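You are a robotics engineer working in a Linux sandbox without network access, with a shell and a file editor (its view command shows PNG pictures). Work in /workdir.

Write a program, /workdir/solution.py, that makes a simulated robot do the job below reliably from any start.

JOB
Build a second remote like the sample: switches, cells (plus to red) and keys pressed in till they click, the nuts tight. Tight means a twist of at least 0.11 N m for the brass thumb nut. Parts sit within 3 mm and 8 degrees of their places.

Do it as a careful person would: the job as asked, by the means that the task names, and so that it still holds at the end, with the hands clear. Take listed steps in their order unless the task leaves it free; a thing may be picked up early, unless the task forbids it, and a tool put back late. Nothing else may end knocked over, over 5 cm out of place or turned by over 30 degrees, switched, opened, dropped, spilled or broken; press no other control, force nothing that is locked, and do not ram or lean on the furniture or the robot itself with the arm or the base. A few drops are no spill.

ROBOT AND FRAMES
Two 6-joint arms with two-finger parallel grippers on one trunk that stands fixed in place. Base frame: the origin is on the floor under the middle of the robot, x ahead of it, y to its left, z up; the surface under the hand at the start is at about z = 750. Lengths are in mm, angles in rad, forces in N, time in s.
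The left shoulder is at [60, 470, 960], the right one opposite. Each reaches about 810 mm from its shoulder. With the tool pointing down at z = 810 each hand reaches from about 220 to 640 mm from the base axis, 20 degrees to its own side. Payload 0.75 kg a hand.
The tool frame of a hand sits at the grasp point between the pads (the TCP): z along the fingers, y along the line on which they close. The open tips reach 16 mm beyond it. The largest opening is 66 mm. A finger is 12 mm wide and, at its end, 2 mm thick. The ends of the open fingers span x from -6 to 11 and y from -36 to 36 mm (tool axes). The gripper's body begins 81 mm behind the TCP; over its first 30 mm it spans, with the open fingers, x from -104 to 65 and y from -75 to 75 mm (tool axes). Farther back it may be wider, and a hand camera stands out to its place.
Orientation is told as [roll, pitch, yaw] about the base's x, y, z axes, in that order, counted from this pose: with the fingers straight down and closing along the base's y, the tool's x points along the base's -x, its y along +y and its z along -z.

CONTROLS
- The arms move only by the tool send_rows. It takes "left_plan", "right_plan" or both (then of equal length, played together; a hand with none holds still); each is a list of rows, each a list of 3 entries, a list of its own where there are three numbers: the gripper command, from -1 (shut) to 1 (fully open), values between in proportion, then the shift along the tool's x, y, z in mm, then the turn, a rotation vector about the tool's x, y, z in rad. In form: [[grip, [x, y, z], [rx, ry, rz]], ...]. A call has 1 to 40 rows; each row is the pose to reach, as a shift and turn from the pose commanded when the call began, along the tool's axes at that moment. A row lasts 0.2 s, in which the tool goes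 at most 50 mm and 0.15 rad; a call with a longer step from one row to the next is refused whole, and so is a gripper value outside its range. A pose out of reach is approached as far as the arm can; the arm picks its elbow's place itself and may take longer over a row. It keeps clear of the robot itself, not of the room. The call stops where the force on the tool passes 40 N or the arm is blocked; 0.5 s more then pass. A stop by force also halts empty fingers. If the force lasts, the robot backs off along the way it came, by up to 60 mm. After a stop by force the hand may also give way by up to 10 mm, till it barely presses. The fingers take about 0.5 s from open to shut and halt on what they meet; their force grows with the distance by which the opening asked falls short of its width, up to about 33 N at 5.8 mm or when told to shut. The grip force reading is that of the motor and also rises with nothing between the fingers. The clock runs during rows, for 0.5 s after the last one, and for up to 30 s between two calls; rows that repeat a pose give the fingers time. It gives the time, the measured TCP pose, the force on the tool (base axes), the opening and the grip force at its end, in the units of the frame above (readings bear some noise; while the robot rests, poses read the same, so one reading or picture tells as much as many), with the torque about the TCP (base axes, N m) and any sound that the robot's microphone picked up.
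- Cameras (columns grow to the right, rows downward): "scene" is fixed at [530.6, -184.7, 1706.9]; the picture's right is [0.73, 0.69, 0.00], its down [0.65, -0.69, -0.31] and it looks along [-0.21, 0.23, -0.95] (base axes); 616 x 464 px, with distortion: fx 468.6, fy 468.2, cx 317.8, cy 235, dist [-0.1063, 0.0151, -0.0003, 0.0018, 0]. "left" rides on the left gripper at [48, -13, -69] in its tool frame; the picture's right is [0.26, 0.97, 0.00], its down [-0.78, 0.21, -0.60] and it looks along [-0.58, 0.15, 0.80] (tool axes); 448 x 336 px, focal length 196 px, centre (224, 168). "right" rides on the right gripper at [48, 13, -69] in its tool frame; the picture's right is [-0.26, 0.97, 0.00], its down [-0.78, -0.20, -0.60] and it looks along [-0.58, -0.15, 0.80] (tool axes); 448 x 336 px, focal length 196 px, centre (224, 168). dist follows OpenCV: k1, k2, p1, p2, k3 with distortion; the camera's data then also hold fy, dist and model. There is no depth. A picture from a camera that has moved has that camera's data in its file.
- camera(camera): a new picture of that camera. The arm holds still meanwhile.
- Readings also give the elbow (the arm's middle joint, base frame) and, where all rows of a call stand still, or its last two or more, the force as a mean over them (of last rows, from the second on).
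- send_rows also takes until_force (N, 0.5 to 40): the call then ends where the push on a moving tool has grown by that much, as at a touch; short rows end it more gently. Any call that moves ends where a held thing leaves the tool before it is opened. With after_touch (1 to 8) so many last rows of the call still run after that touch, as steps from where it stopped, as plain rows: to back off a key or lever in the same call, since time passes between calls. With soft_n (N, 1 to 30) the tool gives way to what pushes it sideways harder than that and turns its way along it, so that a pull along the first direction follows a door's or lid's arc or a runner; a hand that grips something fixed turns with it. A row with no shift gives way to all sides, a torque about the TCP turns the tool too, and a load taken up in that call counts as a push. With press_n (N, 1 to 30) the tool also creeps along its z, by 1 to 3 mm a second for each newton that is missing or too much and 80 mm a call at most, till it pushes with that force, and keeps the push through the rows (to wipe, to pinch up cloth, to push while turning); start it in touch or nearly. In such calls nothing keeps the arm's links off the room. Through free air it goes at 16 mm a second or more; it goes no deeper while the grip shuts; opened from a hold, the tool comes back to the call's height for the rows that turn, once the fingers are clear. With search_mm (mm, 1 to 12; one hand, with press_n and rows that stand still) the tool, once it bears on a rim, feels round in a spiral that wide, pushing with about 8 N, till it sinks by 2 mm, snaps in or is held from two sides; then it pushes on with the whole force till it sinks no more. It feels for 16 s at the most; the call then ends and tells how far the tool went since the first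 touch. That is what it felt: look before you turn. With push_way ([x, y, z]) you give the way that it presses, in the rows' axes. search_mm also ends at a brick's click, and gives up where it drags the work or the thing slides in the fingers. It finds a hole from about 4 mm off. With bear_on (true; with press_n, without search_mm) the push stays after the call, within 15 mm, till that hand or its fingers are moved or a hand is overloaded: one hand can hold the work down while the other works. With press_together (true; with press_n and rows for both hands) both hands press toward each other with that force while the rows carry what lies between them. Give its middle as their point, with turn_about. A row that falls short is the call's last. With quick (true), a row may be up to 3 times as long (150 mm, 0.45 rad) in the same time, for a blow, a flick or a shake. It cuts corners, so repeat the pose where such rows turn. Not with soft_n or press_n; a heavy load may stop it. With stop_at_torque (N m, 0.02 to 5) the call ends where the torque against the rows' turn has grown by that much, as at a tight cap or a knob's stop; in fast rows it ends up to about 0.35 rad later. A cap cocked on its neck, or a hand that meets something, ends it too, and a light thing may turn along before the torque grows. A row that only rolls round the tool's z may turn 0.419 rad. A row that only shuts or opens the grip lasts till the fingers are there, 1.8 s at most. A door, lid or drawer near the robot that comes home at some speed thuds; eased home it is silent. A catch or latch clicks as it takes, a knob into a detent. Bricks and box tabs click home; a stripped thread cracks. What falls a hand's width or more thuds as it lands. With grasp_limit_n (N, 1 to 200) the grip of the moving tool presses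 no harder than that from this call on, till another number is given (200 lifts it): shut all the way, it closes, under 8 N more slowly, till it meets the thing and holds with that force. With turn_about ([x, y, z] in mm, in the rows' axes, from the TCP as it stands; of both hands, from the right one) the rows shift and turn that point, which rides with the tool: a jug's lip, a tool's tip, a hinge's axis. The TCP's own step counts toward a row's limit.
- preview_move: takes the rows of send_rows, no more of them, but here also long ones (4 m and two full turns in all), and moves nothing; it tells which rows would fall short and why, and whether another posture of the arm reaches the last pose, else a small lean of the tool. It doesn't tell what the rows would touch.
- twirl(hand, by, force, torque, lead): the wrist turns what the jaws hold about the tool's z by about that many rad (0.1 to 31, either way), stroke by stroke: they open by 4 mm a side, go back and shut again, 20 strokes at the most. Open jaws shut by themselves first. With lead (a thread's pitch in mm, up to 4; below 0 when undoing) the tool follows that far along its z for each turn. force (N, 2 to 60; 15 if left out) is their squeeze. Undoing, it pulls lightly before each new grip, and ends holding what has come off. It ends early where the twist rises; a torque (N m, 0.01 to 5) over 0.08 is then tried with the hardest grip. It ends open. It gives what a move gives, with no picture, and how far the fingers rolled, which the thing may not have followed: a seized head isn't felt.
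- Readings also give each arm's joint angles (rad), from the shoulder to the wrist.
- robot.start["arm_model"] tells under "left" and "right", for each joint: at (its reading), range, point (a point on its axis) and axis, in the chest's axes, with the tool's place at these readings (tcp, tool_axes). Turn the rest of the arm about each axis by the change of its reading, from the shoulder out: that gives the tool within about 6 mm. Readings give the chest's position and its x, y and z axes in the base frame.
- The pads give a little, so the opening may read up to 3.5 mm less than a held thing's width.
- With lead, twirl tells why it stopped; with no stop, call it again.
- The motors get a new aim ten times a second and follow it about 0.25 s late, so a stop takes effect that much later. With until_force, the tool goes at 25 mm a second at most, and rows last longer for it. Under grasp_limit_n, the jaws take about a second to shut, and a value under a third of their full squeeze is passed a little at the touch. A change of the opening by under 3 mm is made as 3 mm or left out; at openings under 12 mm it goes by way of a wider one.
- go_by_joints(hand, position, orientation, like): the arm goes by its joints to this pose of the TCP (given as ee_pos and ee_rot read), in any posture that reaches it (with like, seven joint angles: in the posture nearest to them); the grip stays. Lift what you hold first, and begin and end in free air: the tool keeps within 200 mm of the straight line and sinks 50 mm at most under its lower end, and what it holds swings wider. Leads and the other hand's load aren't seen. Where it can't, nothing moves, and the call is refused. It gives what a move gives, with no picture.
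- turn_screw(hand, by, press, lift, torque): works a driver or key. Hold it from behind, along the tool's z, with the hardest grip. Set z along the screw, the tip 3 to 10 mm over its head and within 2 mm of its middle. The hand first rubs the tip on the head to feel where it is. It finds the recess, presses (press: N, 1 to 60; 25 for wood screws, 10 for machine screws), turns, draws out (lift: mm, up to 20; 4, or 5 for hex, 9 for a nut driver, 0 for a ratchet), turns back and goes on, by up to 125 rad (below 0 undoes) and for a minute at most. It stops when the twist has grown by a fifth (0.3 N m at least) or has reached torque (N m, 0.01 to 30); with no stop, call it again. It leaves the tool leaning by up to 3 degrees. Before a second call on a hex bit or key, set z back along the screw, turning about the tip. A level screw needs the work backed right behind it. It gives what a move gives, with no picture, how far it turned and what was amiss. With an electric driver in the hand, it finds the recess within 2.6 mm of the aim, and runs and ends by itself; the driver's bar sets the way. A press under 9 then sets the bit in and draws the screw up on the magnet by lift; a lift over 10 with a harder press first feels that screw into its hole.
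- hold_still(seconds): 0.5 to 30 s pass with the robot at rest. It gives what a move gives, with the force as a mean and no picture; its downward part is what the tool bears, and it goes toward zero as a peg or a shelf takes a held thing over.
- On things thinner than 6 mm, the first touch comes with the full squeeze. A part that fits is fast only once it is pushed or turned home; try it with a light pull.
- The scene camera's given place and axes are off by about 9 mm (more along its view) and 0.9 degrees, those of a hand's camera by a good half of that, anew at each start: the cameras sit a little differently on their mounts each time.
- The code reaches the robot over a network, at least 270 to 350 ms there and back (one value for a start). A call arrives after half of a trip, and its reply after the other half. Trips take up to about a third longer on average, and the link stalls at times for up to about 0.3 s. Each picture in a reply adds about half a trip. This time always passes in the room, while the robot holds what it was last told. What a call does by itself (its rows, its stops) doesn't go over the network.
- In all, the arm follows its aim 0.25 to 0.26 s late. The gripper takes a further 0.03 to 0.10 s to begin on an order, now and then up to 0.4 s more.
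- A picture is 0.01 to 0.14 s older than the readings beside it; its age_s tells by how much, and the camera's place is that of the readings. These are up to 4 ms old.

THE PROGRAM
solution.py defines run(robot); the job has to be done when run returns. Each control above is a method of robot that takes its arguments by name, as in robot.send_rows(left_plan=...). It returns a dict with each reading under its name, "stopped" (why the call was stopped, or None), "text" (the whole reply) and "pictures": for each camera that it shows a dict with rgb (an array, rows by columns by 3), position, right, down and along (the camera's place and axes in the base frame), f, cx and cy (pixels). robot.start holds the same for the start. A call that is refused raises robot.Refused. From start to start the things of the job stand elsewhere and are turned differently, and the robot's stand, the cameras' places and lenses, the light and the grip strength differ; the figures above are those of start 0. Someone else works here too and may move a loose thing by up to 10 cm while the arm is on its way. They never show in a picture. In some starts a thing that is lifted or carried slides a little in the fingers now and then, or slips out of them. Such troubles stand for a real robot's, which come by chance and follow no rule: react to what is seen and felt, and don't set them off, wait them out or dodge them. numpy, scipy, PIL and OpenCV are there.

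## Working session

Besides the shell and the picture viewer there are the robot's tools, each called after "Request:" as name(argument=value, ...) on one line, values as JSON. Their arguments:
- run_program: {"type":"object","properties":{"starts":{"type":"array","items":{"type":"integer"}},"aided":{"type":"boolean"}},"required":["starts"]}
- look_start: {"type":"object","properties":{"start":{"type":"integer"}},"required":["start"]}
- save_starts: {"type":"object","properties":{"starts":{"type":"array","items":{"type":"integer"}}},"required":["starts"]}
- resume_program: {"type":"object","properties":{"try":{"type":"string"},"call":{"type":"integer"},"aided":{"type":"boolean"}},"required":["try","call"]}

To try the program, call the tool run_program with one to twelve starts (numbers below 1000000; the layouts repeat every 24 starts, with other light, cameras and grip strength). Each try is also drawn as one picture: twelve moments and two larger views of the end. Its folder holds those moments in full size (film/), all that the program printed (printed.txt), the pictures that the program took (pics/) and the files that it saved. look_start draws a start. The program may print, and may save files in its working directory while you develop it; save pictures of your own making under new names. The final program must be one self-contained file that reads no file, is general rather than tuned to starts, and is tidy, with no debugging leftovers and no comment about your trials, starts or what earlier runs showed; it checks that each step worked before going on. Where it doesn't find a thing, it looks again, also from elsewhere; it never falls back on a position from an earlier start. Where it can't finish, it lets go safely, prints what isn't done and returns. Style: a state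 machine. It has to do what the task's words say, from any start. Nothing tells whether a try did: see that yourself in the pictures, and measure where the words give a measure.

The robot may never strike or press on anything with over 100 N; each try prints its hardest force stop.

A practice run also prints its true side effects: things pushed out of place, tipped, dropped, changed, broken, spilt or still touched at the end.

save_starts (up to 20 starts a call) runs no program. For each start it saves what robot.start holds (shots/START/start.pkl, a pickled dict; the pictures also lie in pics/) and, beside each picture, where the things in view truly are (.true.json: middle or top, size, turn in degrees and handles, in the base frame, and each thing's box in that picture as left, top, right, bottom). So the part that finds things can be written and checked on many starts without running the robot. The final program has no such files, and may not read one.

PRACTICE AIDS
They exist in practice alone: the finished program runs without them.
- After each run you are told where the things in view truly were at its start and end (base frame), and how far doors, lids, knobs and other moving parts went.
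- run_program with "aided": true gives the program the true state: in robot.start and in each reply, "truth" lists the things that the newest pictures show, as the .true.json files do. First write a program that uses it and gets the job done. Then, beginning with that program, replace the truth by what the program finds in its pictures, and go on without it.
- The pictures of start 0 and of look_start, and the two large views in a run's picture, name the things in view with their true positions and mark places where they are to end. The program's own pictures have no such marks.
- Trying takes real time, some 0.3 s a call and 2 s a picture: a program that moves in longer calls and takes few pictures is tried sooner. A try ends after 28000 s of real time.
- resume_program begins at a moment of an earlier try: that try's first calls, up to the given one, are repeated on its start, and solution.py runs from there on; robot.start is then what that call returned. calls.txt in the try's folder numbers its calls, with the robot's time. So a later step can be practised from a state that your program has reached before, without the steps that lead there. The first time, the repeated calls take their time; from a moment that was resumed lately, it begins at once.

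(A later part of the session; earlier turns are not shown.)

```bash
cd /workdir; cat src/70_plan.py src/75_bench.py
```

```text
# ---------------------------------------------------------------------------- planning grips

class Grips:
    """The ways to hold a shape: tool poses in its frame, in families that go round a closing axis.

    Each way is (closing axis, width, middle of the faces, their half sizes, cost), and each depth is
    (how far the tips go beyond that middle, as a share of the half size, cost). The likes are the
    turns that leave the shape looking the same.
    """
    ANGLES = np.arange(72) * np.pi / 36

    def __init__(self, axis, order, ways, depths=((.2, 0.), (-.15, .15), (-.45, .6)), play=9.):
        self.play = play                        # how much wider than the part the fingers open, given room
        self.likes = frame(axes=spin(np.outer(np.arange(order) * 2 * np.pi / order, axis)))
        tools, widths, costs = [], [], []
        for (closing, width, middle, half, cost), (depth, extra) in itertools.product(ways, depths):
            first = np.roll(np.abs(closing), 1)
            along = np.outer(np.cos(self.ANGLES), first) + np.outer(np.sin(self.ANGLES), np.cross(closing, first))
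            axes = np.stack([np.cross(closing, along), np.tile(closing, (72, 1)), along], -1)
            tips = middle + depth * along / np.abs(along / half).max(1, keepdims=True)
            tools.append(frame(tips - axes @ TIP, axes))
            widths += [width] * 72
            costs += [cost + extra] * 72
        self.tools, self.widths, self.costs = np.concatenate(tools), np.array(widths, float), np.array(costs)

    def rate(self, hands, relief, poses, play, margin, lean_cost):
        """For each hand, pose and grip: its cost, and the like in which it is cheapest."""
        turned = poses[:, None] @ self.likes
        down = -turned[:, :, 2, :3] @ self.tools[:, :3, 2].T
        level = np.abs(turned[:, :, 2, :3] @ self.tools[:, :3, 1].T)
        pose, like, grip = np.nonzero((down > .62) & (level < .75))
        costs = np.full((len(hands),) + down.shape, np.inf, np.float32)
        for first in range(0, len(pose), 4000):
            index = pose[first:first + 4000], like[first:first + 4000], grip[first:first + 4000]
            tools = turned[index[:2]] @ self.tools[index[2]]
            room = relief.room(tools, np.minimum(self.widths[index[2]] + play, WIDEST), margin)
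            cost = np.where(room > 0, lean_cost * (1 - down[index]) + level[index], np.inf)
            for number, hand in enumerate(hands):
                costs[(number,) + index] = cost + hand.strain(tools)
        return costs.min(2), costs.argmin(2)


GRIPS = {
    SWITCH: Grips(Z, 2, [(Y, 10, (0, 0, 0), (14, 5, 8), 0.), (X, 28, (0, 0, 0), (14, 5, 8), .25)]
                  + [(side * Z, 16, (9.5, 0, 0), (3, 5, 8), 2.5) for side in (-1, 1)]),
    KEY: Grips(Z, 2, [(Y, 16, (0, 0, 1), (25, 8, 4.5), 0.), (X, 50, (0, 0, 2.5), (25, 8, 6), .25)]
               + [(side * Z, 15, (0, 0, -1.2), (5, 5, 8), 1.5) for side in (-1, 1)]),
    NUT: Grips(Z, 24, [(Y, 19.5, (0, 0, 2.5), (6, 10, 4.5), 0.)]
               + [(side * Z, 14, (0, 0, 0), (5, 5, 7), 2.5) for side in (-1, 1)]),
    CELL: Grips(X, 12, [(Y, 14, (0, 0, 0), (6, 7, 7), 0.)], ((.4, 0.), (.25, .3)), 5.),
    PLATE: Grips(Z, 1, [(side * Y, 56, (x, 0, -1.5), (6, 28, 5), abs(x) / 70)
                        for side in (-1, 1) for x in (-75, -52, -16, 0, 16, 52, 75)], ((.2, 0.), (-.3, .3))),
}
TIGHT_PLAY = 4.5
STEEPEST_FIT = .89                              # the cosine of the tool's greatest lean at a seat


def rest_poses(shape, relief):
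    """Poses at free spots of the board in which a part may be put down, to be taken anew."""
    spots = box(np.arange(-80, 81, 10), np.arange(-390, 391, 10), [0])
    offsets, radius = (box([0], (-64, -22, 22, 64), [0]), 32) if shape is PLATE else ([0 * X], int(shape.radius))
    free = [(relief.gaps(spots[:, None] + offsets, radius + margin) > -.5).all(1) for margin in (6, 14, 24)]
    liking = np.where(free[0], np.sum(free, 0) - np.abs(spots[:, :2]) @ [.002, .001], 0)
    chosen = []
    while liking.max() > 0 and len(chosen) < 12:
        chosen.append(spots[liking.argmax()])
        liking[np.linalg.norm(spots - chosen[-1], axis=1) < 55] = 0
    turns = spin(np.arange(16)[:, None] * np.pi / 8 * Z)
    axes = {NUT: turns[:1], PLATE: turns[4:5], CELL: turns}.get(shape, turns[:8])
    if shape in (SWITCH, KEY, NUT):
        axes = np.concatenate([axes, turns @ shape.rests[1]])
    return dropped(shape, frame(np.reshape(chosen, (-1, 1, 3)), axes).reshape(-1, 4, 4))


class Plan:
    """The next move of a part: which hand takes it how, and in which pose it lets go of it.

    The seat is the number of the seat that this move reaches, or None if the part is put down on the way.
    """

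    def __init__(self, hand, grip, width, play, goal, seat):
        self.hand, self.grip, self.width, self.play = hand, grip, width, play
        self.goal, self.seat = goal, seat


def plan_move(shape, pose, seats, hands, relief):
    """The first move of the cheapest way to bring a part to one of the seats, or None if there is no way."""
    grips = GRIPS[shape]
    wide, wide_like = grips.rate(hands, relief, pose[None], grips.play, 2, 2.)
    tight, tight_like = grips.rate(hands, relief, pose[None], TIGHT_PLAY, 1, 2.)
    taking = np.minimum(wide, tight + .8)[:, 0] + grips.costs
    fitting, seat_like = grips.rate(hands, relief, seats, TIGHT_PLAY, 0, 12.)
    fitting[..., np.abs(grips.tools[:, 2, 2]) < STEEPEST_FIT] = np.inf
    onward = seating = fitting.min(1)
    if (taking + seating).min() > 1.6 and len(rests := rest_poses(shape, relief)):
        resting, rest_like = grips.rate(hands, relief, rests, grips.play, 3, 2.)
        families = resting.reshape(len(hands), len(rests), -1, 72)
        drops = np.arange(-4, 5) if shape in (SWITCH, KEY, NUT) else np.zeros(1, int)
        putting = np.array([np.roll(families, -drop, -1).reshape(resting.shape) + .04 * drop ** 2 for drop in drops])
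        for _ in range(3):
            worth = (resting + grips.costs + onward[:, None]).min((0, 2))
            staging = putting.min(0) + worth[:, None] + 1.2
            onward = np.minimum(seating, staging.min(1))
    total = taking + onward
    if not np.isfinite(total.min()):
        return None
    hand, grip = np.unravel_index(total.argmin(), total.shape)
    is_wide = wide[hand, 0, grip] <= tight[hand, 0, grip] + .8
    held = grips.likes[(wide_like if is_wide else tight_like)[hand, 0, grip]] @ grips.tools[grip]
    seat = fitting[hand, :, grip].argmin() if onward[hand, grip] == seating[hand, grip] else None
    if seat is not None:
        goal = seats[seat] @ grips.likes[seat_like[hand, seat, grip]] @ grips.tools[grip] @ inverse(held)
    else:
        rest = staging[hand, :, grip].argmin()
        near = grip - grip % 72 + (grip + drops[putting[:, hand, rest, grip].argmin()]) % 72
        goal = dropped(shape, rests[rest] @ grips.likes[rest_like[hand, rest, near]] @ grips.tools[near] @ inverse(held))
    return Plan(hands[hand], held, grips.widths[grip], grips.play if is_wide else TIGHT_PLAY, goal, seat)


def plan_rest(shape, held, hand, opening, relief):
    """The pose in which to put down a part that lies like this in the hand, or None if there is no room."""
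    poses = (rest_poses(shape, relief)[:, None] @ GRIPS[shape].likes).reshape(-1, 4, 4)
    tools = poses @ inverse(held)
    poses, tools = poses[tools[:, 2, 2] < -.6], tools[tools[:, 2, 2] < -.6]
    cost = (hand.strain(tools) + 2 * tools[:, 2, 2] + .3 * np.minimum(hand.effort(tools), 9)
            + np.maximum(-relief.room(tools, opening, 3), 0))
    return poses[cost.argmin()] if np.isfinite(cost.min(initial=np.inf)) else None


def plan_drag(plate, goal, hands, relief):
    """The hand and the grip with which to draw the case by its plate, till the plate is at the goal."""
    grips = GRIPS[PLATE]
    costs, likes = grips.rate(hands, relief, plate[None], grips.play, 1, 6.)
    held = grips.likes[likes[:, 0]] @ grips.tools
    costs = costs[:, 0] + grips.costs + [hand.strain(goal @ tools) for hand, tools in zip(hands, held)]
    if not np.isfinite(costs.min()):
        raise Setback("no hand can draw the case along")
    hand, grip = np.unravel_index(costs.argmin(), costs.shape)
    return hands[hand], held[hand, grip]


def squeezed(found, planned):
    """How a part lies in the fingers once they have shut: centred on them and square to them."""
    held = frame(found[:3, 3], spin(spin_of(found[:3, :3] @ planned[:3, :3].T)[1] * Y) @ planned[:3, :3])
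    held[1, 3] = planned[1, 3]
    return held


def nearest_like(shape, pose):
    likes = GRIPS[shape].likes
    return likes[(likes[:, :3, :3] * pose[:3, :3]).sum((1, 2)).argmax()]


# ---------------------------------------------------------------------------- what stands on the bench

def place_at(x, y, z, turn=0.):
    return frame([x, y, z], spin(turn * Z))


SWITCH_SEATS = [place_at(x, y, CASE_FLOOR + 8) for y in SOCKET_Y for x in SOCKET_X]
CELL_SEATS = [place_at(HOLDER_X, y + .9, CASE_FLOOR + 7.6, -np.pi / 2) for y in HOLDER_Y]
PLATE_SEAT = place_at(PLATE_X, 0, POST_TOP + 2.5, np.pi / 2)
KEY_SEATS = [place_at(PLATE_X, y, POST_TOP + 9) for y in SOCKET_Y]
NUT_SEATS = [place_at(PLATE_X, y, POST_TOP + 12.3) for y in POST_Y]
CASE_PIECES = ([box((-55, 55), (-92, 92), [CASE_FLOOR])] + CASE_WALLS
               + [box((x - 16, x + 16), (y - 7, y + 7), [SOCKET_RIM]) for x in SOCKET_X for y in SOCKET_Y]
               + [corners * [1.8, 1, 1] - [.8 * HOLDER_X, 0, 0] for corners, _ in CASE_LABELS]
               + [drum(radius, 0, top) + [PLATE_X, y, 0] for y in POST_Y for radius, top in ((6.5, POST_TOP), (4, STUD_TOP))])
SAMPLE_PIECES = [box((-57, 57), (-94, 94), [26]), box((-14, 46), (-90, 90), [50])]
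# What a part lies on or between at first, in its own frame.
RESTS = {PLATE: [box((x - 5, x + 5), (-35, 35), [-2.5]) for x in (-33, 33)],
         CELL: [box((-16, 16), (y - 2, y + 2), [-3.1]) for y in (-9.2, 9.2)]}
BENCH_SPOTS = box(np.linspace(-135, 140, 12), np.linspace(-445, 420, 36), [0])


class Part:
    def __init__(self, shape, colour, pose):
        self.shape, self.colour, self.pose = shape, colour, pose
        self.layer = LAYERS[colour]
        self.seat = None                        # its pose in the case, once it is fitted
        self.setbacks = self.misses = 0
        self.polarity = 0.                      # for a cell: how clearly its plus end is known to lie toward +x

    @property
    def place(self):
        return self.pose[:3, 3]

    @property
    def corners(self):
        return carry(self.pose, self.shape.corners)

    def orient(self, views):
        """Turns a cell's pose the right way round; its ends can be told apart only off the case."""
        pose = levelled(self.pose, self.pose[:3, 0])
        evidence = self.polarity + plus_evidence(views, pose) * (pose[2, 3] < CASE_FLOOR)
        self.pose, self.polarity = levelled(pose, np.copysign(1, evidence) * pose[:3, 0]), min(abs(evidence), 1.5)

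    def likeness(self, views):
        return mean_likeness(self.shape, self.layer, views, self.pose[None])[0]


def spots_round(place):
    """The spots to which a part may have rolled or been moved."""
    spots = np.r_[place[:2], 0] + box(*[np.arange(-125, 126, 25)] * 2, [0])
    return spots[(np.linalg.norm(spots[:, :2] - place[:2], axis=1) < 130) & (spots[:, 0] > BENCH_SPOTS[:, 0].min())]


def plain_background(view, case):
    """The pixels in which the clear plate lies before the board or before a switch, not before the case."""
    plain = ~hull_mask(view.project(carry(case, CASE_BASE * 1.03)), view.free.shape)
    for seat in SWITCH_SEATS:
        plain |= hull_mask(view.project(carry(case @ seat, box((-13, 13), (-4, 4), (0, 7.5)))), view.free.shape)
    return plain


class Mosaic:
    """The bench from straight above, pieced together from views; it keeps track of what is accounted for."""
    CELL, LOW, HIGH = 2., np.array([-150, -560]), np.array([220, 560])

    def __init__(self, views, ground):
        cells = np.moveaxis(np.mgrid[self.LOW[0]:self.HIGH[0]:self.CELL, self.LOW[1]:self.HIGH[1]:self.CELL], 0, -1)
        self.points = np.dstack([cells, blurred(np.float32(ground(np.dstack([cells, cells[..., 0]]))), 4) + 6])
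        at_end = np.abs(np.abs(cells[..., 1]) - BOARD[1]) < 14
        stack = []
        for view in views:
            pixels = view.project(self.points)
            seen = view.shows(pixels) & (np.linalg.norm(self.points - view.position, axis=-1) < 290)
            seen = cv2.erode(np.uint8(seen), np.ones((5, 5))) > 0
            across, along = np.abs(np.gradient(blurred(view.sample(view.layer("shade"), pixels), .5)))
            edges = np.minimum(np.where(at_end, across * (np.abs(cells[..., 0]) < BOARD[0] - 10), along), .16) * seen
            spots = cv2.dilate(np.clip(np.maximum(view.layer("rivet"), view.layer("button")), 0, 1), np.ones((11, 11)))
            detail = blurred(np.float32(edges), 2.6) / .07 + view.sample(spots, pixels)
            layers = np.dstack([view.sample(view.rgb / view.white, pixels), detail])
            stack.append(np.float16(np.where(seen[..., None], layers, 99)))
            view.layers.clear()
        stack = np.sort(stack, 0)
        count = (stack[..., :1] < 99).sum(0, keepdims=True)
        middle = sum(np.take_along_axis(stack, index // 2, 0)[0] for index in (np.maximum(count - 1, 0), count)) / 2
        self.seen = count[0, ..., 0] > 0
        self.colours, self.detail = np.float32(middle[..., :3]), np.float32(middle[..., 3])
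        self.open = np.uint8(self.seen)

    def close(self, corners, margin):
        """Takes the ground under a convex piece for accounted for."""
        hull = cv2.convexHull(np.int32((corners[:, :2] - self.LOW) / self.CELL + .5)[:, ::-1].copy())
        cv2.fillConvexPoly(self.open, hull, 0)
        cv2.polylines(self.open, [hull], True, 0, int(2 * margin / self.CELL + 1))

    def mask(self, colour):
        return np.float32(is_colour(self.colours, colour) & (self.open > 0))

    def oblong(self, half):
        """The pose of the best pale green oblong of this size, or None."""
        pattern = oblong_pattern(np.array(half), self.CELL)
        size = int(np.hypot(*pattern.shape)) | 1
        evidence = self.mask("pale green") + .6 * sum(self.mask(colour) for colour in KEY_COLOURS[:3] + ("orange",))
        best = .3 * pattern[pattern > 0].sum(), None
        for turn in range(0, 180, 2):
            warp = cv2.getRotationMatrix2D((np.array(pattern.shape[::-1]) - 1) / 2, turn, 1)
            warp[:, 2] += (size - np.array(pattern.shape[::-1])) / 2
            turned = cv2.warpAffine(pattern, warp, (size, size))
            _, score, _, (column, row) = cv2.minMaxLoc(cv2.filter2D(evidence, -1, turned, borderType=cv2.BORDER_CONSTANT))
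            if score > best[0]:
                best = score, place_at(*self.points[row, column, :2], 0, np.radians(turn))
        return best[1]

    def blob(self, colour, handicap):
        """The middle of the best patch of this colour, or None."""
        evidence = self.mask(colour)
        if colour == "black":
            evidence *= np.minimum(self.detail + terrain(self.points) / -TABLE * .5, 1.5) / 1.2
        _, height, _, (column, row) = cv2.minMaxLoc(blurred(evidence, 3) * self.open * (1 - handicap))
        return self.points[row, column] if height > .3 else None


def fit_case(views, pose):
    """Fits a case to the views, either way round; None if its labels do not show."""
    fits = []
    for turn in (0, np.pi):
        fitted = pose @ place_at(0, 0, 0, turn)
        for margin in (6, 4, 2, 2):
            rows = np.vstack([case_marks(view, fitted, fitted[:3, 3], margin) for view in views])[:, 6:]
            step, _ = robust_solve(rows[:, :3], rows[:, 3], rows[:, 4], np.diag([25, 25, .01]), np.zeros(3), (3, 2, 1))
            fitted = level_stepped(fitted, step)
        fits.append(fitted)
    return next((Case(pose) for pose in fits if label_share(views, pose) > .6), None)


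def key_order(views, case):
    """The colours of the keys on a case, and how well they show."""
    tops = [carry(case.pose @ seat, box(np.arange(-18, 19, 4), (-3, 0, 3), [6])) for seat in KEY_SEATS]
    shares = [{colour: colour_share(views_of(views, top.mean(0), 10) or views, top, colour) for colour in KEY_COLOURS}
              for top in tops]
    return max(((order, np.mean([share[colour] for share, colour in zip(shares, order)]))
                for order in itertools.permutations(KEY_COLOURS)), key=lambda fit: fit[1])


class Bench:
    """What is known of the case, the sample and the parts."""

    def __init__(self):
        self.case = self.sample = self.order = None
        self.parts, self.clutter = [], []
        self.haunts = []                        # where parts that are missing were last seen

    def lose(self, part):
        if part in self.parts:
            self.parts.remove(part)
            self.haunts.append(part.place)

    def knows(self, place, but=None):
        return any(np.linalg.norm(place - part.place) < 8 for part in self.parts if part is not but)

    def remoteness(self, points):
        """A handicap for what lies well off the board, among things that are no part of the job."""
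        off_board = (np.abs(points[..., :2] - [10, 0]) - BOARD - 30).max(-1)
        off_haunts = [np.maximum(np.linalg.norm((points - haunt)[..., :2], axis=-1) - 100, 7) for haunt in self.haunts]
        return np.clip(np.min([off_board] + off_haunts, 0) / 50, 0, .45)

    def pieces(self):
        """The pieces of the case and of what is fitted to it."""
        fitted = [part for part in self.parts if part.seat is not None]
        for part in fitted:
            part.pose = self.case.pose @ part.seat
        return [carry(self.case.pose, piece) for piece in CASE_PIECES if self.case] + [part.corners for part in fitted]

    def relief(self, without=None):
        if not (self.case and self.sample):
            return Relief([box((-150, 150), (-460, 460), [62])])
        loose = [part for part in self.parts if part.seat is None]
        return Relief(self.pieces() + self.clutter + [carry(self.sample.pose, piece) for piece in SAMPLE_PIECES]
                      + [part.corners for part in loose if part is not without], [part.place for part in loose])

    def match(self, shape, colour, views, place, span):
        """The part of this kind that best fits the views near a place, and its likeness."""
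        on_case = (np.abs(carry(inverse(self.case.pose), [place])[0, :2]) < CASE_BASE.max(0)[:2] + 5).all()
        ground = Relief(self.pieces()).under if on_case else terrain
        pose, score = match(shape, LAYERS[colour], views, place, span, ground)
        if shape is PLATE:                      # it goes on the way round that it lies
            pose = pose @ frame(axes=spin(np.pi * Z * (pose[:3, 0] @ self.case.pose[:3, 1] < 0)))
            pose = pose @ frame(axes=spin(np.pi * X * (pose[2, 2] < 0)))
        return Part(shape, colour, pose), score

    def find_cases(self, views):
        """Finds the case and the sample anew, unless the views agree with where they were."""
        known = [case for case in (self.case, self.sample)
                 if case and not case.lost and not label_share(views, case.pose) < .55]
        mosaic = Mosaic(views, terrain)
        for case in known:
            mosaic.close(carry(case.pose, CASE_BASE), 2)
        for _ in range(4):
            if len(known) == 2 or (pose := mosaic.oblong(CASE_BASE.max(0)[:2])) is None:
                break
            mosaic.close(carry(pose, CASE_BASE), 2)
            if found := fit_case(views, pose):
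                order, share = key_order(views, found)
                if self.case in known or (self.sample not in known and share > .4):
                    self.sample, self.order = found, self.order or order
                else:
                    self.case = found
                known.append(found)
        if self.case not in known or self.sample not in known:
            raise Setback("the case and the sample are not both in sight")

    def take_stock(self, views, kinds, at_work):
        """Finds the case, the sample and the loose parts of these kinds (shape, colour) that the views show."""
        self.find_cases(views)
        mosaic = Mosaic(views, Relief(self.pieces()).under)
        mosaic.close(carry(self.sample.pose, CASE_BASE), 12)
        for part in list(self.parts):
            near = views_of(views, part.place, 15)
            if part.seat is None and part is not at_work and len(near) > 1 and part.likeness(near) < .3:
                self.lose(part)
            else:
                mosaic.close(part.corners, 4)
        loose = [(part.shape, part.colour) for part in self.parts if part.seat is None]
        missing = Counter(kinds) - Counter(loose)
        for colour in sorted({colour for _, colour in missing}, key=lambda colour: (colour == "black", colour)):
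            finds = sorted(self.candidates(views, mosaic, colour, {shape for shape, of in kinds if of == colour}),
                           key=lambda find: -find[1])
            for part, score in finds:
                if missing[part.shape, colour] > 0 and score > .45:
                    missing[part.shape, colour] -= 1
                    if part.shape is CELL:
                        part.pose = levelled(part.pose, part.pose[:3, 0])
                    self.parts.append(part)
                    self.clutter += [carry(laid_flat(part.shape, part.pose), rest) for rest in RESTS.get(part.shape, [])]
        if not +missing:
            self.haunts = []

    def candidates(self, views, mosaic, colour, shapes):
        if colour == "pale green":
            opened = mosaic.open.copy()
            mosaic.close(carry(self.case.pose, CASE_BASE), 2)
            pose, mosaic.open = mosaic.oblong(PLATE.corners.max(0)[:2]), opened
            if pose is not None and (near := views_of(views, pose[:3, 3], 60)):
                yield self.match(PLATE, colour, near, pose[:3, 3], 3)
            return
        handicap = self.remoteness(mosaic.points)
        for _ in range(14):
            if (place := mosaic.blob(colour, handicap)) is None:
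                return
            mosaic.close(place + drum(5, 0, 0), 3)
            if near := views_of(views, place, 15):
                part, score = max((self.match(shape, colour, near, place, min(shape.radius / 2, 12)) for shape in shapes),
                                  key=lambda find: find[1])
                score -= self.remoteness(part.place)
                if score > .45 and not self.knows(part.place):
                    mosaic.close(part.corners, 5)
                    yield part, score
```

```bash
cd /workdir; sed -n 1,300p src/80_job.py
```

```text
# ---------------------------------------------------------------------------- the job

class Fit:
    """How parts of one shape go into the case; the heights count from their seats."""

    def __init__(self, entry, inside, release=0.):
        self.entry = entry                      # where the part first meets the case
        self.inside = inside                    # below which it has surely found its way in
        self.release = release                  # how far the fingers take it without force


FITS = {SWITCH: Fit(5.9, 3.2), CELL: Fit(13., 8.3, 3.), PLATE: Fit(16., 3.), KEY: Fit(4.8, 2.4), NUT: Fit(11., 7.5, 4.)}
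# A cell's way into its holder: the shift toward the raised end, the height and the tilt.
CELL_PATH = [(3, 15.5, 0), (3, 11.5, .13), (-2.5, 11.5, .13), (-5, 6, .13)]
KINDS = ([(SWITCH, "black")] * 8 + [(CELL, "orange")] * 2 + [(PLATE, "pale green")]
         + [(KEY, colour) for colour in KEY_COLOURS] + [(NUT, "brass")] * 2)
PITCH = .8                                      # of the studs' thread
STROKE = 2.8                                    # how far the wrist turns to either side
TIGHT = .15                                     # the twist to be felt on a nut after the turn has ended, in N m


class Job:
    """A state machine: each state is a method that returns the next state, or None at the end."""
    MOST_SETBACKS, MOST_STEPS = 40, 1500

    def __init__(self, robot):
        self.robot, self.bench = robot, Bench()
        self.chance = np.random.default_rng(0)
        self.hands, self.hand = [Hand(robot, name) for name in ("left", "right")], None
        self.scene = robot.start["pictures"]["scene"]
        self.todo = None                        # the seats yet to be filled, in order: (shape, colour, seat)
        self.spots = None                       # what the next survey has to show, if not the whole bench
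        self.part = self.plan = self.seat = None
        self.held = self.origin = None          # the part's pose in the hand, and the one that it was taken from
        self.strokes = 0                        # begun on the nut that is on its stud
        self.home = self.stand = None           # the case's pose as it was found, and for the work on the nuts
        self.views = []
        self.failed, self.setbacks = None, 0

    def run(self):
        state, steps = self.set_up, 0
        while state:
            state, steps = self.step(self.give_up if steps == self.MOST_STEPS else state), steps + 1

    def step(self, state):
        try:
            return state()
        except (Setback, self.robot.Refused) as trouble:
            print(f"Setback in {state.__name__}: {trouble}")
            self.failed, self.setbacks = state.__name__, self.setbacks + 1
            if state in (self.give_up, self.finish):
                return self.report
            return self.recover if self.setbacks < self.MOST_SETBACKS else self.give_up

    # ------------------------------------------------------------------------ shared steps

    def use(self, hand):
        """Makes this the hand at work, with the other one out of its way."""
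        if self.hand not in (None, hand):
            self.hand.park(self.bench.relief())
        self.hand = hand
        return hand

    def look(self):
        view = self.hand.look(self.bench.case)
        if self.bench.case.lost:
            raise Setback("the case is not where it was")
        return view

    def look_at_part(self, distance):
        """Adds a view of the part from another side."""
        part, relief = self.part, self.bench.relief()
        tool = self.hand.vantage(part.place, relief, self.views, distance, part.pose[:3, 0] * (part.shape is CELL))
        self.hand.travel(tool, relief, WIDEST)
        self.views.append(self.look())

    def match_part(self, span):
        """Moves the part to the pose near by that the views show best. Gives by how much that is better."""
        part, views = self.part, self.views[::-1]
        found, score = self.bench.match(part.shape, part.colour, views, part.place, span)
        gain = score - part.likeness(views)
        if gain <= 0 or self.bench.knows(found.place, part):
            return 0
        part.pose = levelled(found.pose, part.pose[:3, 0]) if part.shape is CELL else found.pose
        return gain

    def open_seats(self):
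        return [seat for shape, colour, seat in self.todo if (shape, colour) == (self.part.shape, self.part.colour)]

    def make_plan(self):
        seats = self.bench.case.pose @ np.array(self.open_seats())
        self.plan = plan_move(self.part.shape, self.part.pose, shifted(seats, FITS[self.part.shape].release * Z),
                              self.hands, self.bench.relief(self.part))

    def survey_round(self, place):
        self.spots = spots_round(place)
        return self.survey

    def hold(self, held):
        """Notes how the part lies in the fingers; None if they are empty."""
        self.held, self.hand.load = held, np.zeros((0, 3))
        if held is not None:
            self.hand.load = carry(held, np.vstack([self.part.shape.corners, self.part.shape.points]))

    def has_slipped(self):
        return self.held is not None and self.hand.opening < self.plan.width - 4

    def regard(self, doubt):
        """Looks how the part lies in the fingers now."""
        part, view = self.part, self.look()
        if self.has_slipped():
            raise Setback(f"the {part.shape.name} has slipped out")
        self.hold(fit_held(part.shape, part.layer, view, self.hand.tool, self.held, doubt))
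        part.pose = self.hand.tool @ self.held

    def close_fingers(self, tool, up, width):
        """Comes down round a thing and grips it."""
        hand = self.hand
        hand.move(shifted(tool, 7 * up), 7)
        hand.settle(shifted(tool, 7 * up), (.8, .8, 2))
        hand.move(tool, 3)
        hand.settle(tool, (1, 1, 1))
        if hand.miss(tool)[:2].max() > 2.5 or hand.tool[2, 3] > tool[2, 3] + 3:
            raise Setback("the fingers do not get down round the part")
        opening = hand.grip
        hand.set_grip(0, 3)
        if not width - 4 < hand.opening < width + 2:
            hand.set_grip(opening, 2)
            raise Setback("the fingers missed the part")

    def let_go(self, play, rise=24):
        """Opens the fingers and takes them straight up."""
        hand = self.hand
        hand.relax()
        hand.set_grip(min(self.plan.width + play, WIDEST), 2)
        self.hold(None)
        hand.move(shifted(hand.tool, rise * Z), 5)

    def over_seat(self, height):
        """The tool pose that holds the part this high over its seat; after each miss it aims a little elsewhere."""
        count = self.part.misses % 10
        aside = .5 * np.sqrt(count) * np.array([np.cos(2.4 * count), np.sin(2.4 * count),
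                                                .7 * np.sin(4.1 * count) / self.part.shape.radius])
        return shifted(level_stepped(self.bench.case.pose @ self.seat, aside) @ inverse(self.held), height * Z)

    def height(self):
        """How high the part in the fingers is over its seat."""
        return (self.hand.tool @ self.held)[2, 3] - self.seat[2, 3]

    def press_till_click(self, forces):
        hand = self.hand
        for force in forces:
            if "snap" not in hand.heard and hand.force[2] < 31:
                hand.press(force)
        self.bench.case.unsettle(2)

    def bear_on_nut(self, force):
        """Presses on the nut in the fingers, and holds the case in its place by it."""
        aside = self.stand @ self.seat - self.hand.tool @ self.held
        self.hand.press(force, np.clip(aside[:2, 3], -3, 3))

    def follow_nut(self):
        """Notes where the fingers have taken the nut, and the case with it."""
        case = self.bench.case
        self.part.pose = self.hand.tool @ self.held
        case.pose = shifted(case.pose, (self.part.pose - case.pose @ self.seat)[:3, 3] * [1, 1, 0])
        case.unsettle(2)

    def elbow_bends(self, cases):
        """For each hand, pose of the case and nut yet to be turned: the elbow's angle over that nut."""
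        places = carry(cases, [seat[:3, 3] + 30 * Z for shape, _, seat in self.todo if shape is NUT])
        return np.array([hand.elbow_bend(places) for hand in self.hands])

    def drag_case(self, goal):
        """Takes the case by its plate and draws it over the board to a pose."""
        case, relief = self.bench.case, self.bench.relief()
        plate = next(part for part in self.bench.parts if part.shape is PLATE).seat
        hand, grip = plan_drag(case.pose @ plate, goal @ plate, self.hands, relief)
        self.use(hand).travel(shifted(case.pose @ plate @ grip, 25 * Z), relief, WIDEST)
        self.look()
        self.close_fingers(case.pose @ plate @ grip, Z, GRIPS[PLATE].widths[0])
        hand.move(goal @ plate @ grip, 3)
        hand.relax()
        case.pose = goal
        case.unsettle(3)
        hand.set_grip(WIDEST, 2)
        hand.move(shifted(hand.tool, 30 * Z), 5)
        self.look()

    # ------------------------------------------------------------------------ the states: finding things

    def set_up(self):
        """Finds the board, and where each hand and its camera truly are."""
        if self.failed:
            for hand in self.hands:
                hand.follow(np.linspace(hand.joints, hand.PARKED, 25))
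            self.hand, self.scene = None, self.robot.camera(camera="scene")["pictures"]["scene"]
        board = locate_board(self.scene)
        for hand in self.hands:
            self.use(hand).calibrate(board, self.bench.relief())
        return self.survey

    def survey(self):
        """Takes pictures of the spots in question and finds the things in them."""
        spots = np.vstack([BENCH_SPOTS, *map(spots_round, self.bench.haunts)]) if self.spots is None else self.spots
        self.spots, views = None, []
        relief, worker = self.bench.relief(), self.hand
        plans = survey_plan(self.hands, spots, 3, 185, self.chance)
        for hand in sorted(self.hands, key=lambda hand: hand is not worker):
            tools = list(plans[hand])
            while tools:
                tool = tools.pop(hand.effort(np.array(tools)).argmin())
                self.use(hand).travel(tool, relief, None if len(hand.load) else WIDEST)
                views.append(hand.look())
        at_work = self.part if self.held is not None or self.strokes else None
        self.bench.take_stock(views, [(shape, colour) for shape, colour, _ in self.todo] if self.todo else KINDS, at_work)
        if self.todo is None:
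            kinds = KINDS[:11] + [(KEY, colour) for colour in self.bench.order] + KINDS[15:]
            seats = SWITCH_SEATS + CELL_SEATS + [PLATE_SEAT] + KEY_SEATS + NUT_SEATS
            self.todo = [(*kind, seat) for kind, seat in zip(kinds, seats)]
        if self.todo and self.todo[0][0] is not NUT:
            self.home = self.bench.case.first_pose
        if not at_work:
            return self.choose
        if self.strokes:
            return self.grip_nut
        self.use(self.plan.hand)
        return self.set_aside if self.plan.seat is None else self.bring

    def choose(self):
        """Picks the next part: switches, cells, the plate, keys, nuts."""
        case = self.bench.case.pose
        if not self.todo:
            return self.check_case
        if self.todo[0][0] is NUT:
            self.stand = case
            if self.elbow_bends(case).max(0).min() < .58:
                return self.draw_case_near
        kinds = [(shape, colour) for shape, colour, _ in self.todo if shape is self.todo[0][0]]
        loose = [part for part in self.bench.parts if part.seat is None and (part.shape, part.colour) in kinds]
        for self.part in sorted(loose, key=lambda part: (part.setbacks, np.linalg.norm(part.place - case[:3, 3]))):
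            self.make_plan()
            if self.plan:
                self.use(self.plan.hand)
                return self.inspect
        self.part = None
        raise Setback(f"no {kinds[0][0].name} is in sight that a hand can take and fit")

    def inspect(self):
        """Looks at the part from near by, and from more sides while it is not plain just how it lies."""
        part, self.views = self.part, []
        self.look_at_part(max(125, 2 * part.shape.radius))
        for distance, enough in ((125, .95), (100, .88), (100, .6)):
            self.look_at_part(max(distance, 2 * part.shape.radius))
            for span in (6, 16):
                self.match_part(span)
                if part.likeness(self.views) > .95:
                    break
            if part.likeness(self.views) > enough:
                if part.shape is CELL:
                    part.orient(self.views)
                self.make_plan()
                return self.take if self.plan else self.choose
        self.bench.lose(part)
        raise Setback(f"the {part.colour} {part.shape.name} is not where it was")

    # ------------------------------------------------------------------------ the states: moving a part

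    def take(self):
        part, plan = self.part, self.plan
        hand, opening = self.use(plan.hand), min(plan.width + plan.play, WIDEST)
        tool = part.pose @ plan.grip
        up = unit(Z - tool[2, 1] * tool[:3, 1])
        hand.travel(shifted(tool, 20 * up), self.bench.relief(), opening)
        self.views.append(view := self.look())
        part.pose = polish(part.shape, part.layer, self.views + [view], part.pose, spread(.7, .02))
        if part.likeness([view]) < .3:
            raise Setback(f"the {part.shape.name} is no longer under the fingers")
        if part.likeness(self.views) < .95 and self.match_part(6) > .06:
            self.make_plan()
            return self.take if self.plan else self.choose
        self.close_fingers(part.pose @ plan.grip, up, plan.width)
        self.origin = part.pose
        self.hold(squeezed(inverse(hand.tool) @ part.pose, inverse(plan.grip)))
        hand.move(shifted(hand.tool, 22 * up), 6)
        if plan.seat is None:
            return self.put_down
        if part.shape is CELL and part.polarity < .9:
            return self.set_aside
        seat = self.open_seats()[plan.seat]
        self.seat = seat @ nearest_like(part.shape, inverse(self.bench.case.pose @ seat) @ plan.goal)
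        if part.shape is PLATE:                 # its edges show best here, over the white board
            self.regard(.7)
        return self.bring

    def set_aside(self):
        """Picks a free spot for the part in the fingers, or else the one that it came from."""
        opening = min(self.plan.width + self.plan.play, WIDEST)
```

```bash
cd /workdir; sed -n 300,560p src/80_job.py; cat src/90_run.py exp/drive.py exp/cfg.py
```

```text
        opening = min(self.plan.width + self.plan.play, WIDEST)
        goal = plan_rest(self.part.shape, self.held, self.hand, opening, self.bench.relief(self.part))
        self.plan.goal, self.plan.seat = self.origin if goal is None else goal, None
        return self.put_down

    def put_down(self):
        """Puts the part down, to take it anew."""
        part, plan, hand = self.part, self.plan, self.hand
        hand.travel(shifted(plan.goal @ inverse(self.held), 15 * Z), self.bench.relief(part))
        self.regard(.7)
        goal = plan.goal @ inverse(self.held)
        hand.move(shifted(goal, 4 * Z), 6)
        hand.lower(shifted(goal, -.3 * Z))
        part.pose = laid_flat(part.shape, hand.tool @ self.held)
        self.let_go(plan.play)
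        return self.inspect

    def bring(self):
        """Brings the part over its seat, high enough to be clear of the case wherever that stands."""
        part, hand = self.part, self.hand
        if part.shape is NUT:                   # with the camera toward the case
            seats = self.seat @ GRIPS[NUT].likes
            tools = self.bench.case.pose @ seats @ inverse(self.held)
            outward = unit(tools[:, :3, 3] - self.bench.case.pose[:3, 3])
            self.seat = seats[(hand.strain(tools) - (tools[:, :3, 0] * outward).sum(1)).argmin()]
        bottom = carry(self.seat, part.shape.corners)[:, 2].min()
        hand.travel(self.over_seat(STUD_TOP + 9 - bottom), self.bench.relief(part))
        self.regard(.25 if part.shape is PLATE else .7)
        return self.aim

    # ------------------------------------------------------------------------ the states: fitting a part

    def aim(self):
        """Holds the part just over its seat, by what the camera shows of both."""
        part, hand, fit = self.part, self.hand, FITS[self.part.shape]
        seated = self.over_seat(fit.release)
        room = self.bench.relief(part).room(seated, self.plan.width + 2, 0)
        if not hand.reaches(seated) or room < -2 or -seated[2, 2] < STEEPEST_FIT - .05:
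            raise Setback(f"the {part.shape.name} has slid too far in the fingers")
        hand.move(self.over_seat(fit.entry + 3.5), 6)
        self.regard(.25 if part.shape is PLATE else .5)
        hand.settle(self.over_seat(fit.entry + 2.5), (.4, .4, 1.5))
        return self.tilt_in if part.shape is CELL else self.insert

    def tilt_in(self):
        """Sets one end of the cell in first, and holds it against its wall while the other end sinks."""
        hand, seat = self.hand, self.bench.case.pose @ self.seat
        paths = np.array([[stepped(seat, np.r_[shift * along + height * Z, tilt * np.cross(along, Z)])
                           for shift, height, tilt in CELL_PATH] for along in (seat[:3, 0], -seat[:3, 0])])
        paths = paths @ inverse(self.held)
        hand.heard = ""
        hand.lower(*min(paths, key=lambda tools: (hand.strain(tools) + 4 * tools[:, 2, 2]).mean()), pace=1.3)
        self.bench.case.unsettle(3)
        if self.height() > FITS[CELL].inside:
            raise Setback("the cell does not go in")
        return self.release

    def insert(self):
        """Lowers the part, and lifts it again if it stands on the rim."""
        part, hand, fit = self.part, self.hand, FITS[self.part.shape]
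        hand.heard = ""
        hand.lower(self.over_seat(fit.entry - 4.3))
        if self.height() < fit.entry - 2.2 and "snap" not in hand.heard:
            hand.lower(shifted(hand.tool, (fit.release - self.height() - .5) * Z))
        self.bench.case.unsettle(1.5)
        if "snap" in hand.heard or self.height() < fit.inside:
            return self.press if part.shape in (SWITCH, KEY) else self.release
        part.misses += 1
        hand.relax()
        hand.move(shifted(hand.tool, (fit.entry + 4 - self.height()) * Z), 3)
        if part.misses % 7 == 0:
            raise Setback(f"the {part.shape.name} does not go in")
        return self.aim

    def press(self):
        """Presses the part home in the fingers."""
        self.press_till_click((8, 13, 18, 22))
        return self.release

    def release(self):
        part, hand = self.part, self.hand
        part.pose = hand.tool @ self.held
        self.let_go(TIGHT_PLAY)
        if part.shape is NUT:
            self.strokes = 1
            return self.grip_nut
        return self.check_plate if part.shape is PLATE else self.record if "snap" in hand.heard else self.poke

    def poke(self):
        """Presses the part home with the finger tips; one that stays too high is taken anew."""
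        hand, part = self.hand, self.part
        self.look()
        seat = self.bench.case.pose @ self.seat
        top = seat[2, 3] + (6 if part.shape is KEY else part.shape.corners[:, 2].max())
        turns, leans = box((-np.pi / 2, np.pi / 2), np.arange(-.4, .41, .1), [0]).T[:2]
        axes = tool_axes(np.arctan2(seat[1, 0], seat[0, 0]) + turns, leans)
        tools = frame(np.r_[seat[:2, 3], top] - axes @ TIP, axes)
        tool = tools[(.3 * hand.effort(tools) + hand.strain(tools) + 3 * np.abs(leans)).argmin()]
        hand.travel(shifted(tool, 14 * Z), self.bench.relief(), 13)
        self.look()
        hand.move(shifted(tool, 6 * Z), 4)
        hand.settle(shifted(tool, 6 * Z), (.7, .7, 2))
        hand.lower(tool)
        self.press_till_click((8, 14, 20, 25, 29))
        is_home = "snap" in hand.heard or hand.miss(tool)[2] < 1.2 and hand.force[2] > 15
        hand.relax()
        hand.move(shifted(hand.tool, 24 * Z), 5)
        if not is_home:
            raise Setback(f"the {part.shape.name} does not click in")
        return self.record

    def check_plate(self):
        """Looks how the plate lies on its posts, since the keys have to follow its slots."""
        part, self.views = self.part, []
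        part.pose = self.bench.case.pose @ self.seat
        for _ in range(2):
            self.look_at_part(140)
        case = self.bench.case.pose
        part.pose = case @ self.seat
        if part.likeness(self.views) < .25:
            raise Setback("the plate does not lie on its posts")
        for view in self.views:
            view.free &= plain_background(view, case)
        seat = inverse(case) @ polish(PLATE, part.layer, self.views, part.pose, level_doubt(.8, .01))
        self.todo = [(shape, colour, seat @ inverse(self.seat) @ goal if shape is KEY else goal)
                     for shape, colour, goal in self.todo]
        self.seat = seat
        return self.record

    def turn_nut(self):
        """Turns the nut by one stroke of the wrist, in small steps once it is near the plate."""
        hand = self.hand
        free = (self.height() - 1.6) * 2 * np.pi / PITCH
        self.bear_on_nut(6)
        twists = [0]
        while (left := STROKE + hand.side * hand.joints[5]) > .05:
            turn = min(left, np.clip(free, .11, 1.2))
            hand.roll(turn, .145)
            free -= turn
            twists.append(hand.twist)
            if max(twists[-1] - .04, np.mean(twists[-2:])) > .11:
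                return self.tighten
        return self.swing_back

    def tighten(self):
        """Bears down on the nut, so that the case holds against the twist, and feels whether it is tight."""
        self.bear_on_nut(10)
        twists = []
        while len(twists) < 3 or len(twists) < 10 and np.mean(twists[-3:]) < TIGHT + .04:
            self.hand.roll(.03, .145)
            twists.append(self.hand.twist)
        if max(np.mean(twists[-3:]), np.mean(twists[-5:])) < TIGHT:
            return self.turn_nut
        self.follow_nut()
        self.bench.case.swing(self.part.place, -.05)
        self.let_go(TIGHT_PLAY)
        return self.record

    def swing_back(self):
        """Lets go of the nut and turns the wrist back over it."""
        self.follow_nut()
        self.let_go(TIGHT_PLAY, 8)
        self.hand.roll(self.hand.side * self.hand.joints[5] - STROKE, .4)
        self.strokes += 1
        return self.grip_nut if self.strokes < 20 else self.give_up

    def grip_nut(self):
        """Takes the nut on its stud with the tool along the stud and the wrist turned back."""
        part, place = self.part, (self.bench.case.pose @ self.seat)[:3, 3]
        hand = self.use(max(self.hands, key=lambda hand: hand.elbow_bend(place + 30 * Z)))
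        if hand.elbow_bend(place + 30 * Z) < .5:
            return self.draw_case_near
        above = hand.upright(place + 32 * Z, STROKE)
        if (np.abs(step_between(hand.tool, above)) > [6, 6, 15, .2, .2, .2]).any():
            hand.travel(above, self.bench.relief(), self.plan.width + TIGHT_PLAY)
        view = self.look()
        guess = frame(np.r_[(self.bench.case.pose @ self.seat)[:2, 3], part.place[2]])
        part.pose = polish(NUT, part.layer, [view], guess, spread([.4, .4, 2], .003), (4, 3, 2))
        self.close_fingers(hand.upright(part.place + 18 * Z, STROKE), Z, self.plan.width)
        self.hold(inverse(hand.tool) @ part.pose)
        return self.turn_nut

    def draw_case_near(self):
        """Draws the case to where a hand can point straight down at each stud."""
        shifts = box(np.arange(-48, 49, 4), np.arange(-60, 61, 4), [0])
        cases = shifted(self.bench.case.pose, shifts)
        lack = np.maximum(.68 - self.elbow_bends(cases).max(0).min(-1), 0)
        self.stand = cases[(1000 * lack + np.linalg.norm(shifts, axis=1)).argmin()]
        self.drag_case(self.stand)
        return self.grip_nut if self.strokes else self.choose

    def check_case(self):
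        """Looks at the finished remote, and draws it back to its place if it is off that."""
        case = self.bench.case
        self.hand.travel(self.hand.vantage(case.pose[:3, 3], self.bench.relief(), distance=170), self.bench.relief(), WIDEST)
        self.look()
        off = step_between(case.pose, self.home)
        if np.linalg.norm(off[:2]) > 25 or abs(off[5]) > .25:
            self.drag_case(self.home)
        return self.finish

    def record(self):
        """Notes that the part is in its seat."""
        self.part.seat, self.strokes = self.seat, 0
        self.todo = [(shape, colour, seat) for shape, colour, seat in self.todo
                     if shape is not self.part.shape or np.linalg.norm(seat[:3, 3] - self.seat[:3, 3]) > 8]
        return self.choose

    # ------------------------------------------------------------------------ the states: trouble and the end

    def recover(self):
        """Takes the hand up after a setback, and picks the way to go on."""
        hand, part = self.hand, self.part
        if self.failed == "set_up" or self.todo is None:
            return self.set_up if self.failed == "set_up" else self.survey
        if part:
            part.setbacks += 1
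        slipped = self.has_slipped()
        if self.failed in ("insert", "press") and self.held is not None and not slipped:
            if self.height() < FITS[part.shape].inside:
                return self.release
        if hand.grip == 0 and (slipped or self.strokes or self.held is None):
            hand.relax()
            hand.set_grip(min(hand.opening + TIGHT_PLAY, WIDEST), 2)
            self.hold(None)
        if hand.tool[2, 3] < 80:
            hand.relax()
            hand.move(shifted(hand.tool, 22 * Z), 5)
        if self.bench.case.lost or not part or self.failed == "survey":
            return self.survey
        if self.strokes:
            return self.grip_nut
        if slipped:
            part.pose = hand.tool
            self.bench.lose(part)
            return self.survey_round(part.place)
        if self.held is not None:
            return self.set_aside
        return self.inspect if self.failed in ("poke", "check_plate") else self.survey_round(part.place)

    def give_up(self):
        """Puts down what the hand holds."""
        if self.held is not None:
            if not self.strokes and not self.has_slipped():
                self.set_aside()()
            else:
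                self.let_go(TIGHT_PLAY)
        return self.finish

    def finish(self):
        if self.hand and self.hand.calibration:
            self.hand.park(self.bench.relief())
        return self.report

    def report(self):
        left = Counter(f"{colour} {shape.name}" for shape, colour, *_ in (KINDS if self.todo is None else self.todo))
        print("Not fitted: " + ", ".join(f"{count} x {name}" for name, count in left.items()) if left
              else "The remote is built.")


def run(robot):
    Job(robot).run()
import pickle, traceback, time, io, copy
np.set_printoptions(precision=2, suppress=True, linewidth=200)
class Spy:
    """Logs every call."""
    def __init__(s, robot):
        s._r = robot; s.start = robot.start; s.Refused = robot.Refused; s.log = [('start', {}, robot.start)]; s.n = 0
    def __getattr__(s, name):
        f = getattr(s._r, name)
        def g(**kw):
            r = f(**kw); s.n += 1; q = dict(r)
            if q.get('pictures'): q['pictures'] = {k: dict(p, rgb=cv2.imencode('.png', p['rgb'], [cv2.IMWRITE_PNG_COMPRESSION, 1])[1]) for k, p in q['pictures'].items()}
            s.log.append((name, kw, q)); return r
        return g
    def note(s, tag, data): s.log.append(('note', tag, data))
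CONST = {'SWITCH': SWITCH, 'KEY': KEY, 'NUT': NUT, 'CELL': CELL, 'PLATE': PLATE}
def freeze(job):
    class P(pickle.Pickler):
        def persistent_id(s, o):
            if isinstance(o, Spy): return 'robot'
            if isinstance(o, Shape): return o.name.upper()
            if isinstance(o, type) and o.__name__ in globals() and o.__module__ == Job.__module__: return 'class ' + o.__name__
    views, job.views = job.views, []
    f = io.BytesIO(); P(f).dump(job); job.views = views; return f.getvalue()
def thaw(data, robot, names=None):
    names = names or globals()
    class U(pickle.Unpickler):
        def persistent_load(s, k): return robot if k == 'robot' else names[k.split()[-1]]
    return U(io.BytesIO(data)).load()
def watch(robot):
    place = Hand.place
    def logged(h, shot, case=None, *a):
        before = h.calibration.tool(shot[1]); cb = case and case.pose
        v = place(h, shot, case, *a); job = robot.job; p = job.part
        idx = max(i for i, e in enumerate(robot.log) if e[0] == 'camera' and h.name in e[2]['pictures'] and np.allclose(e[2]['pictures'][h.name]['position'], shot[0]['position']))
        robot.note('look', dict(tag=robot.state, hand=h.name, idx=idx, opening=shot[2], pose=v.pose, mount=h.mount, case=case and case.pose, cb=cb, marks=(v.board_marks, v.case_marks), step=step_between(before, h.calibration.tool(shot[1])), part=p and (p.shape.name, p.layer, p.pose), held=job.held, n=robot.n))
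        return v
    Hand.place = logged
_print = print
def run(robot):
    spy = Spy(robot); watch(spy)
    def say(*a, **k):
        if str(a[0]).startswith('Setback'): spy.note('setback', a[0][11:]); a = (f'[{spy.n}]', a[0][11:150])
        _print(*a, **k)
    globals()['print'] = say
    try:
        if RESUME:
            name, call = RESUME
            if callable(name): name = name(robot)
            st = [c for c in pickle.load(open(f'/workdir/runs/{name}/states.pkl', 'rb')) if c[0] <= call][-1]
            assert st[0] == call, st[:2]
            job = thaw(st[2], spy); state = getattr(job, st[1]); spy.n = call
        else:
            job = Job(spy); state = job.set_up
        spy.job = job; states = []
        state = globals().get('patch', lambda j, s: s)(job, state)
        while state:
            spy.state = state.__name__
            states.append((spy.n, state.__name__, freeze(job))); spy.note('state', (spy.n, state.__name__))
            if STOP(job, state.__name__, len(states)): break
            state = job.step(state)
    except Exception: print(traceback.format_exc()[-1200:])
    finally:
        pickle.dump(spy.log, open('log.pkl', 'wb')); pickle.dump(states, open('states.pkl', 'wb'))
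RESUME = None
def STOP(job, state, n): return job.setbacks > 5
RESUME = None
def STOP(job, state, n): return job.setbacks > 11 or n > 600
```

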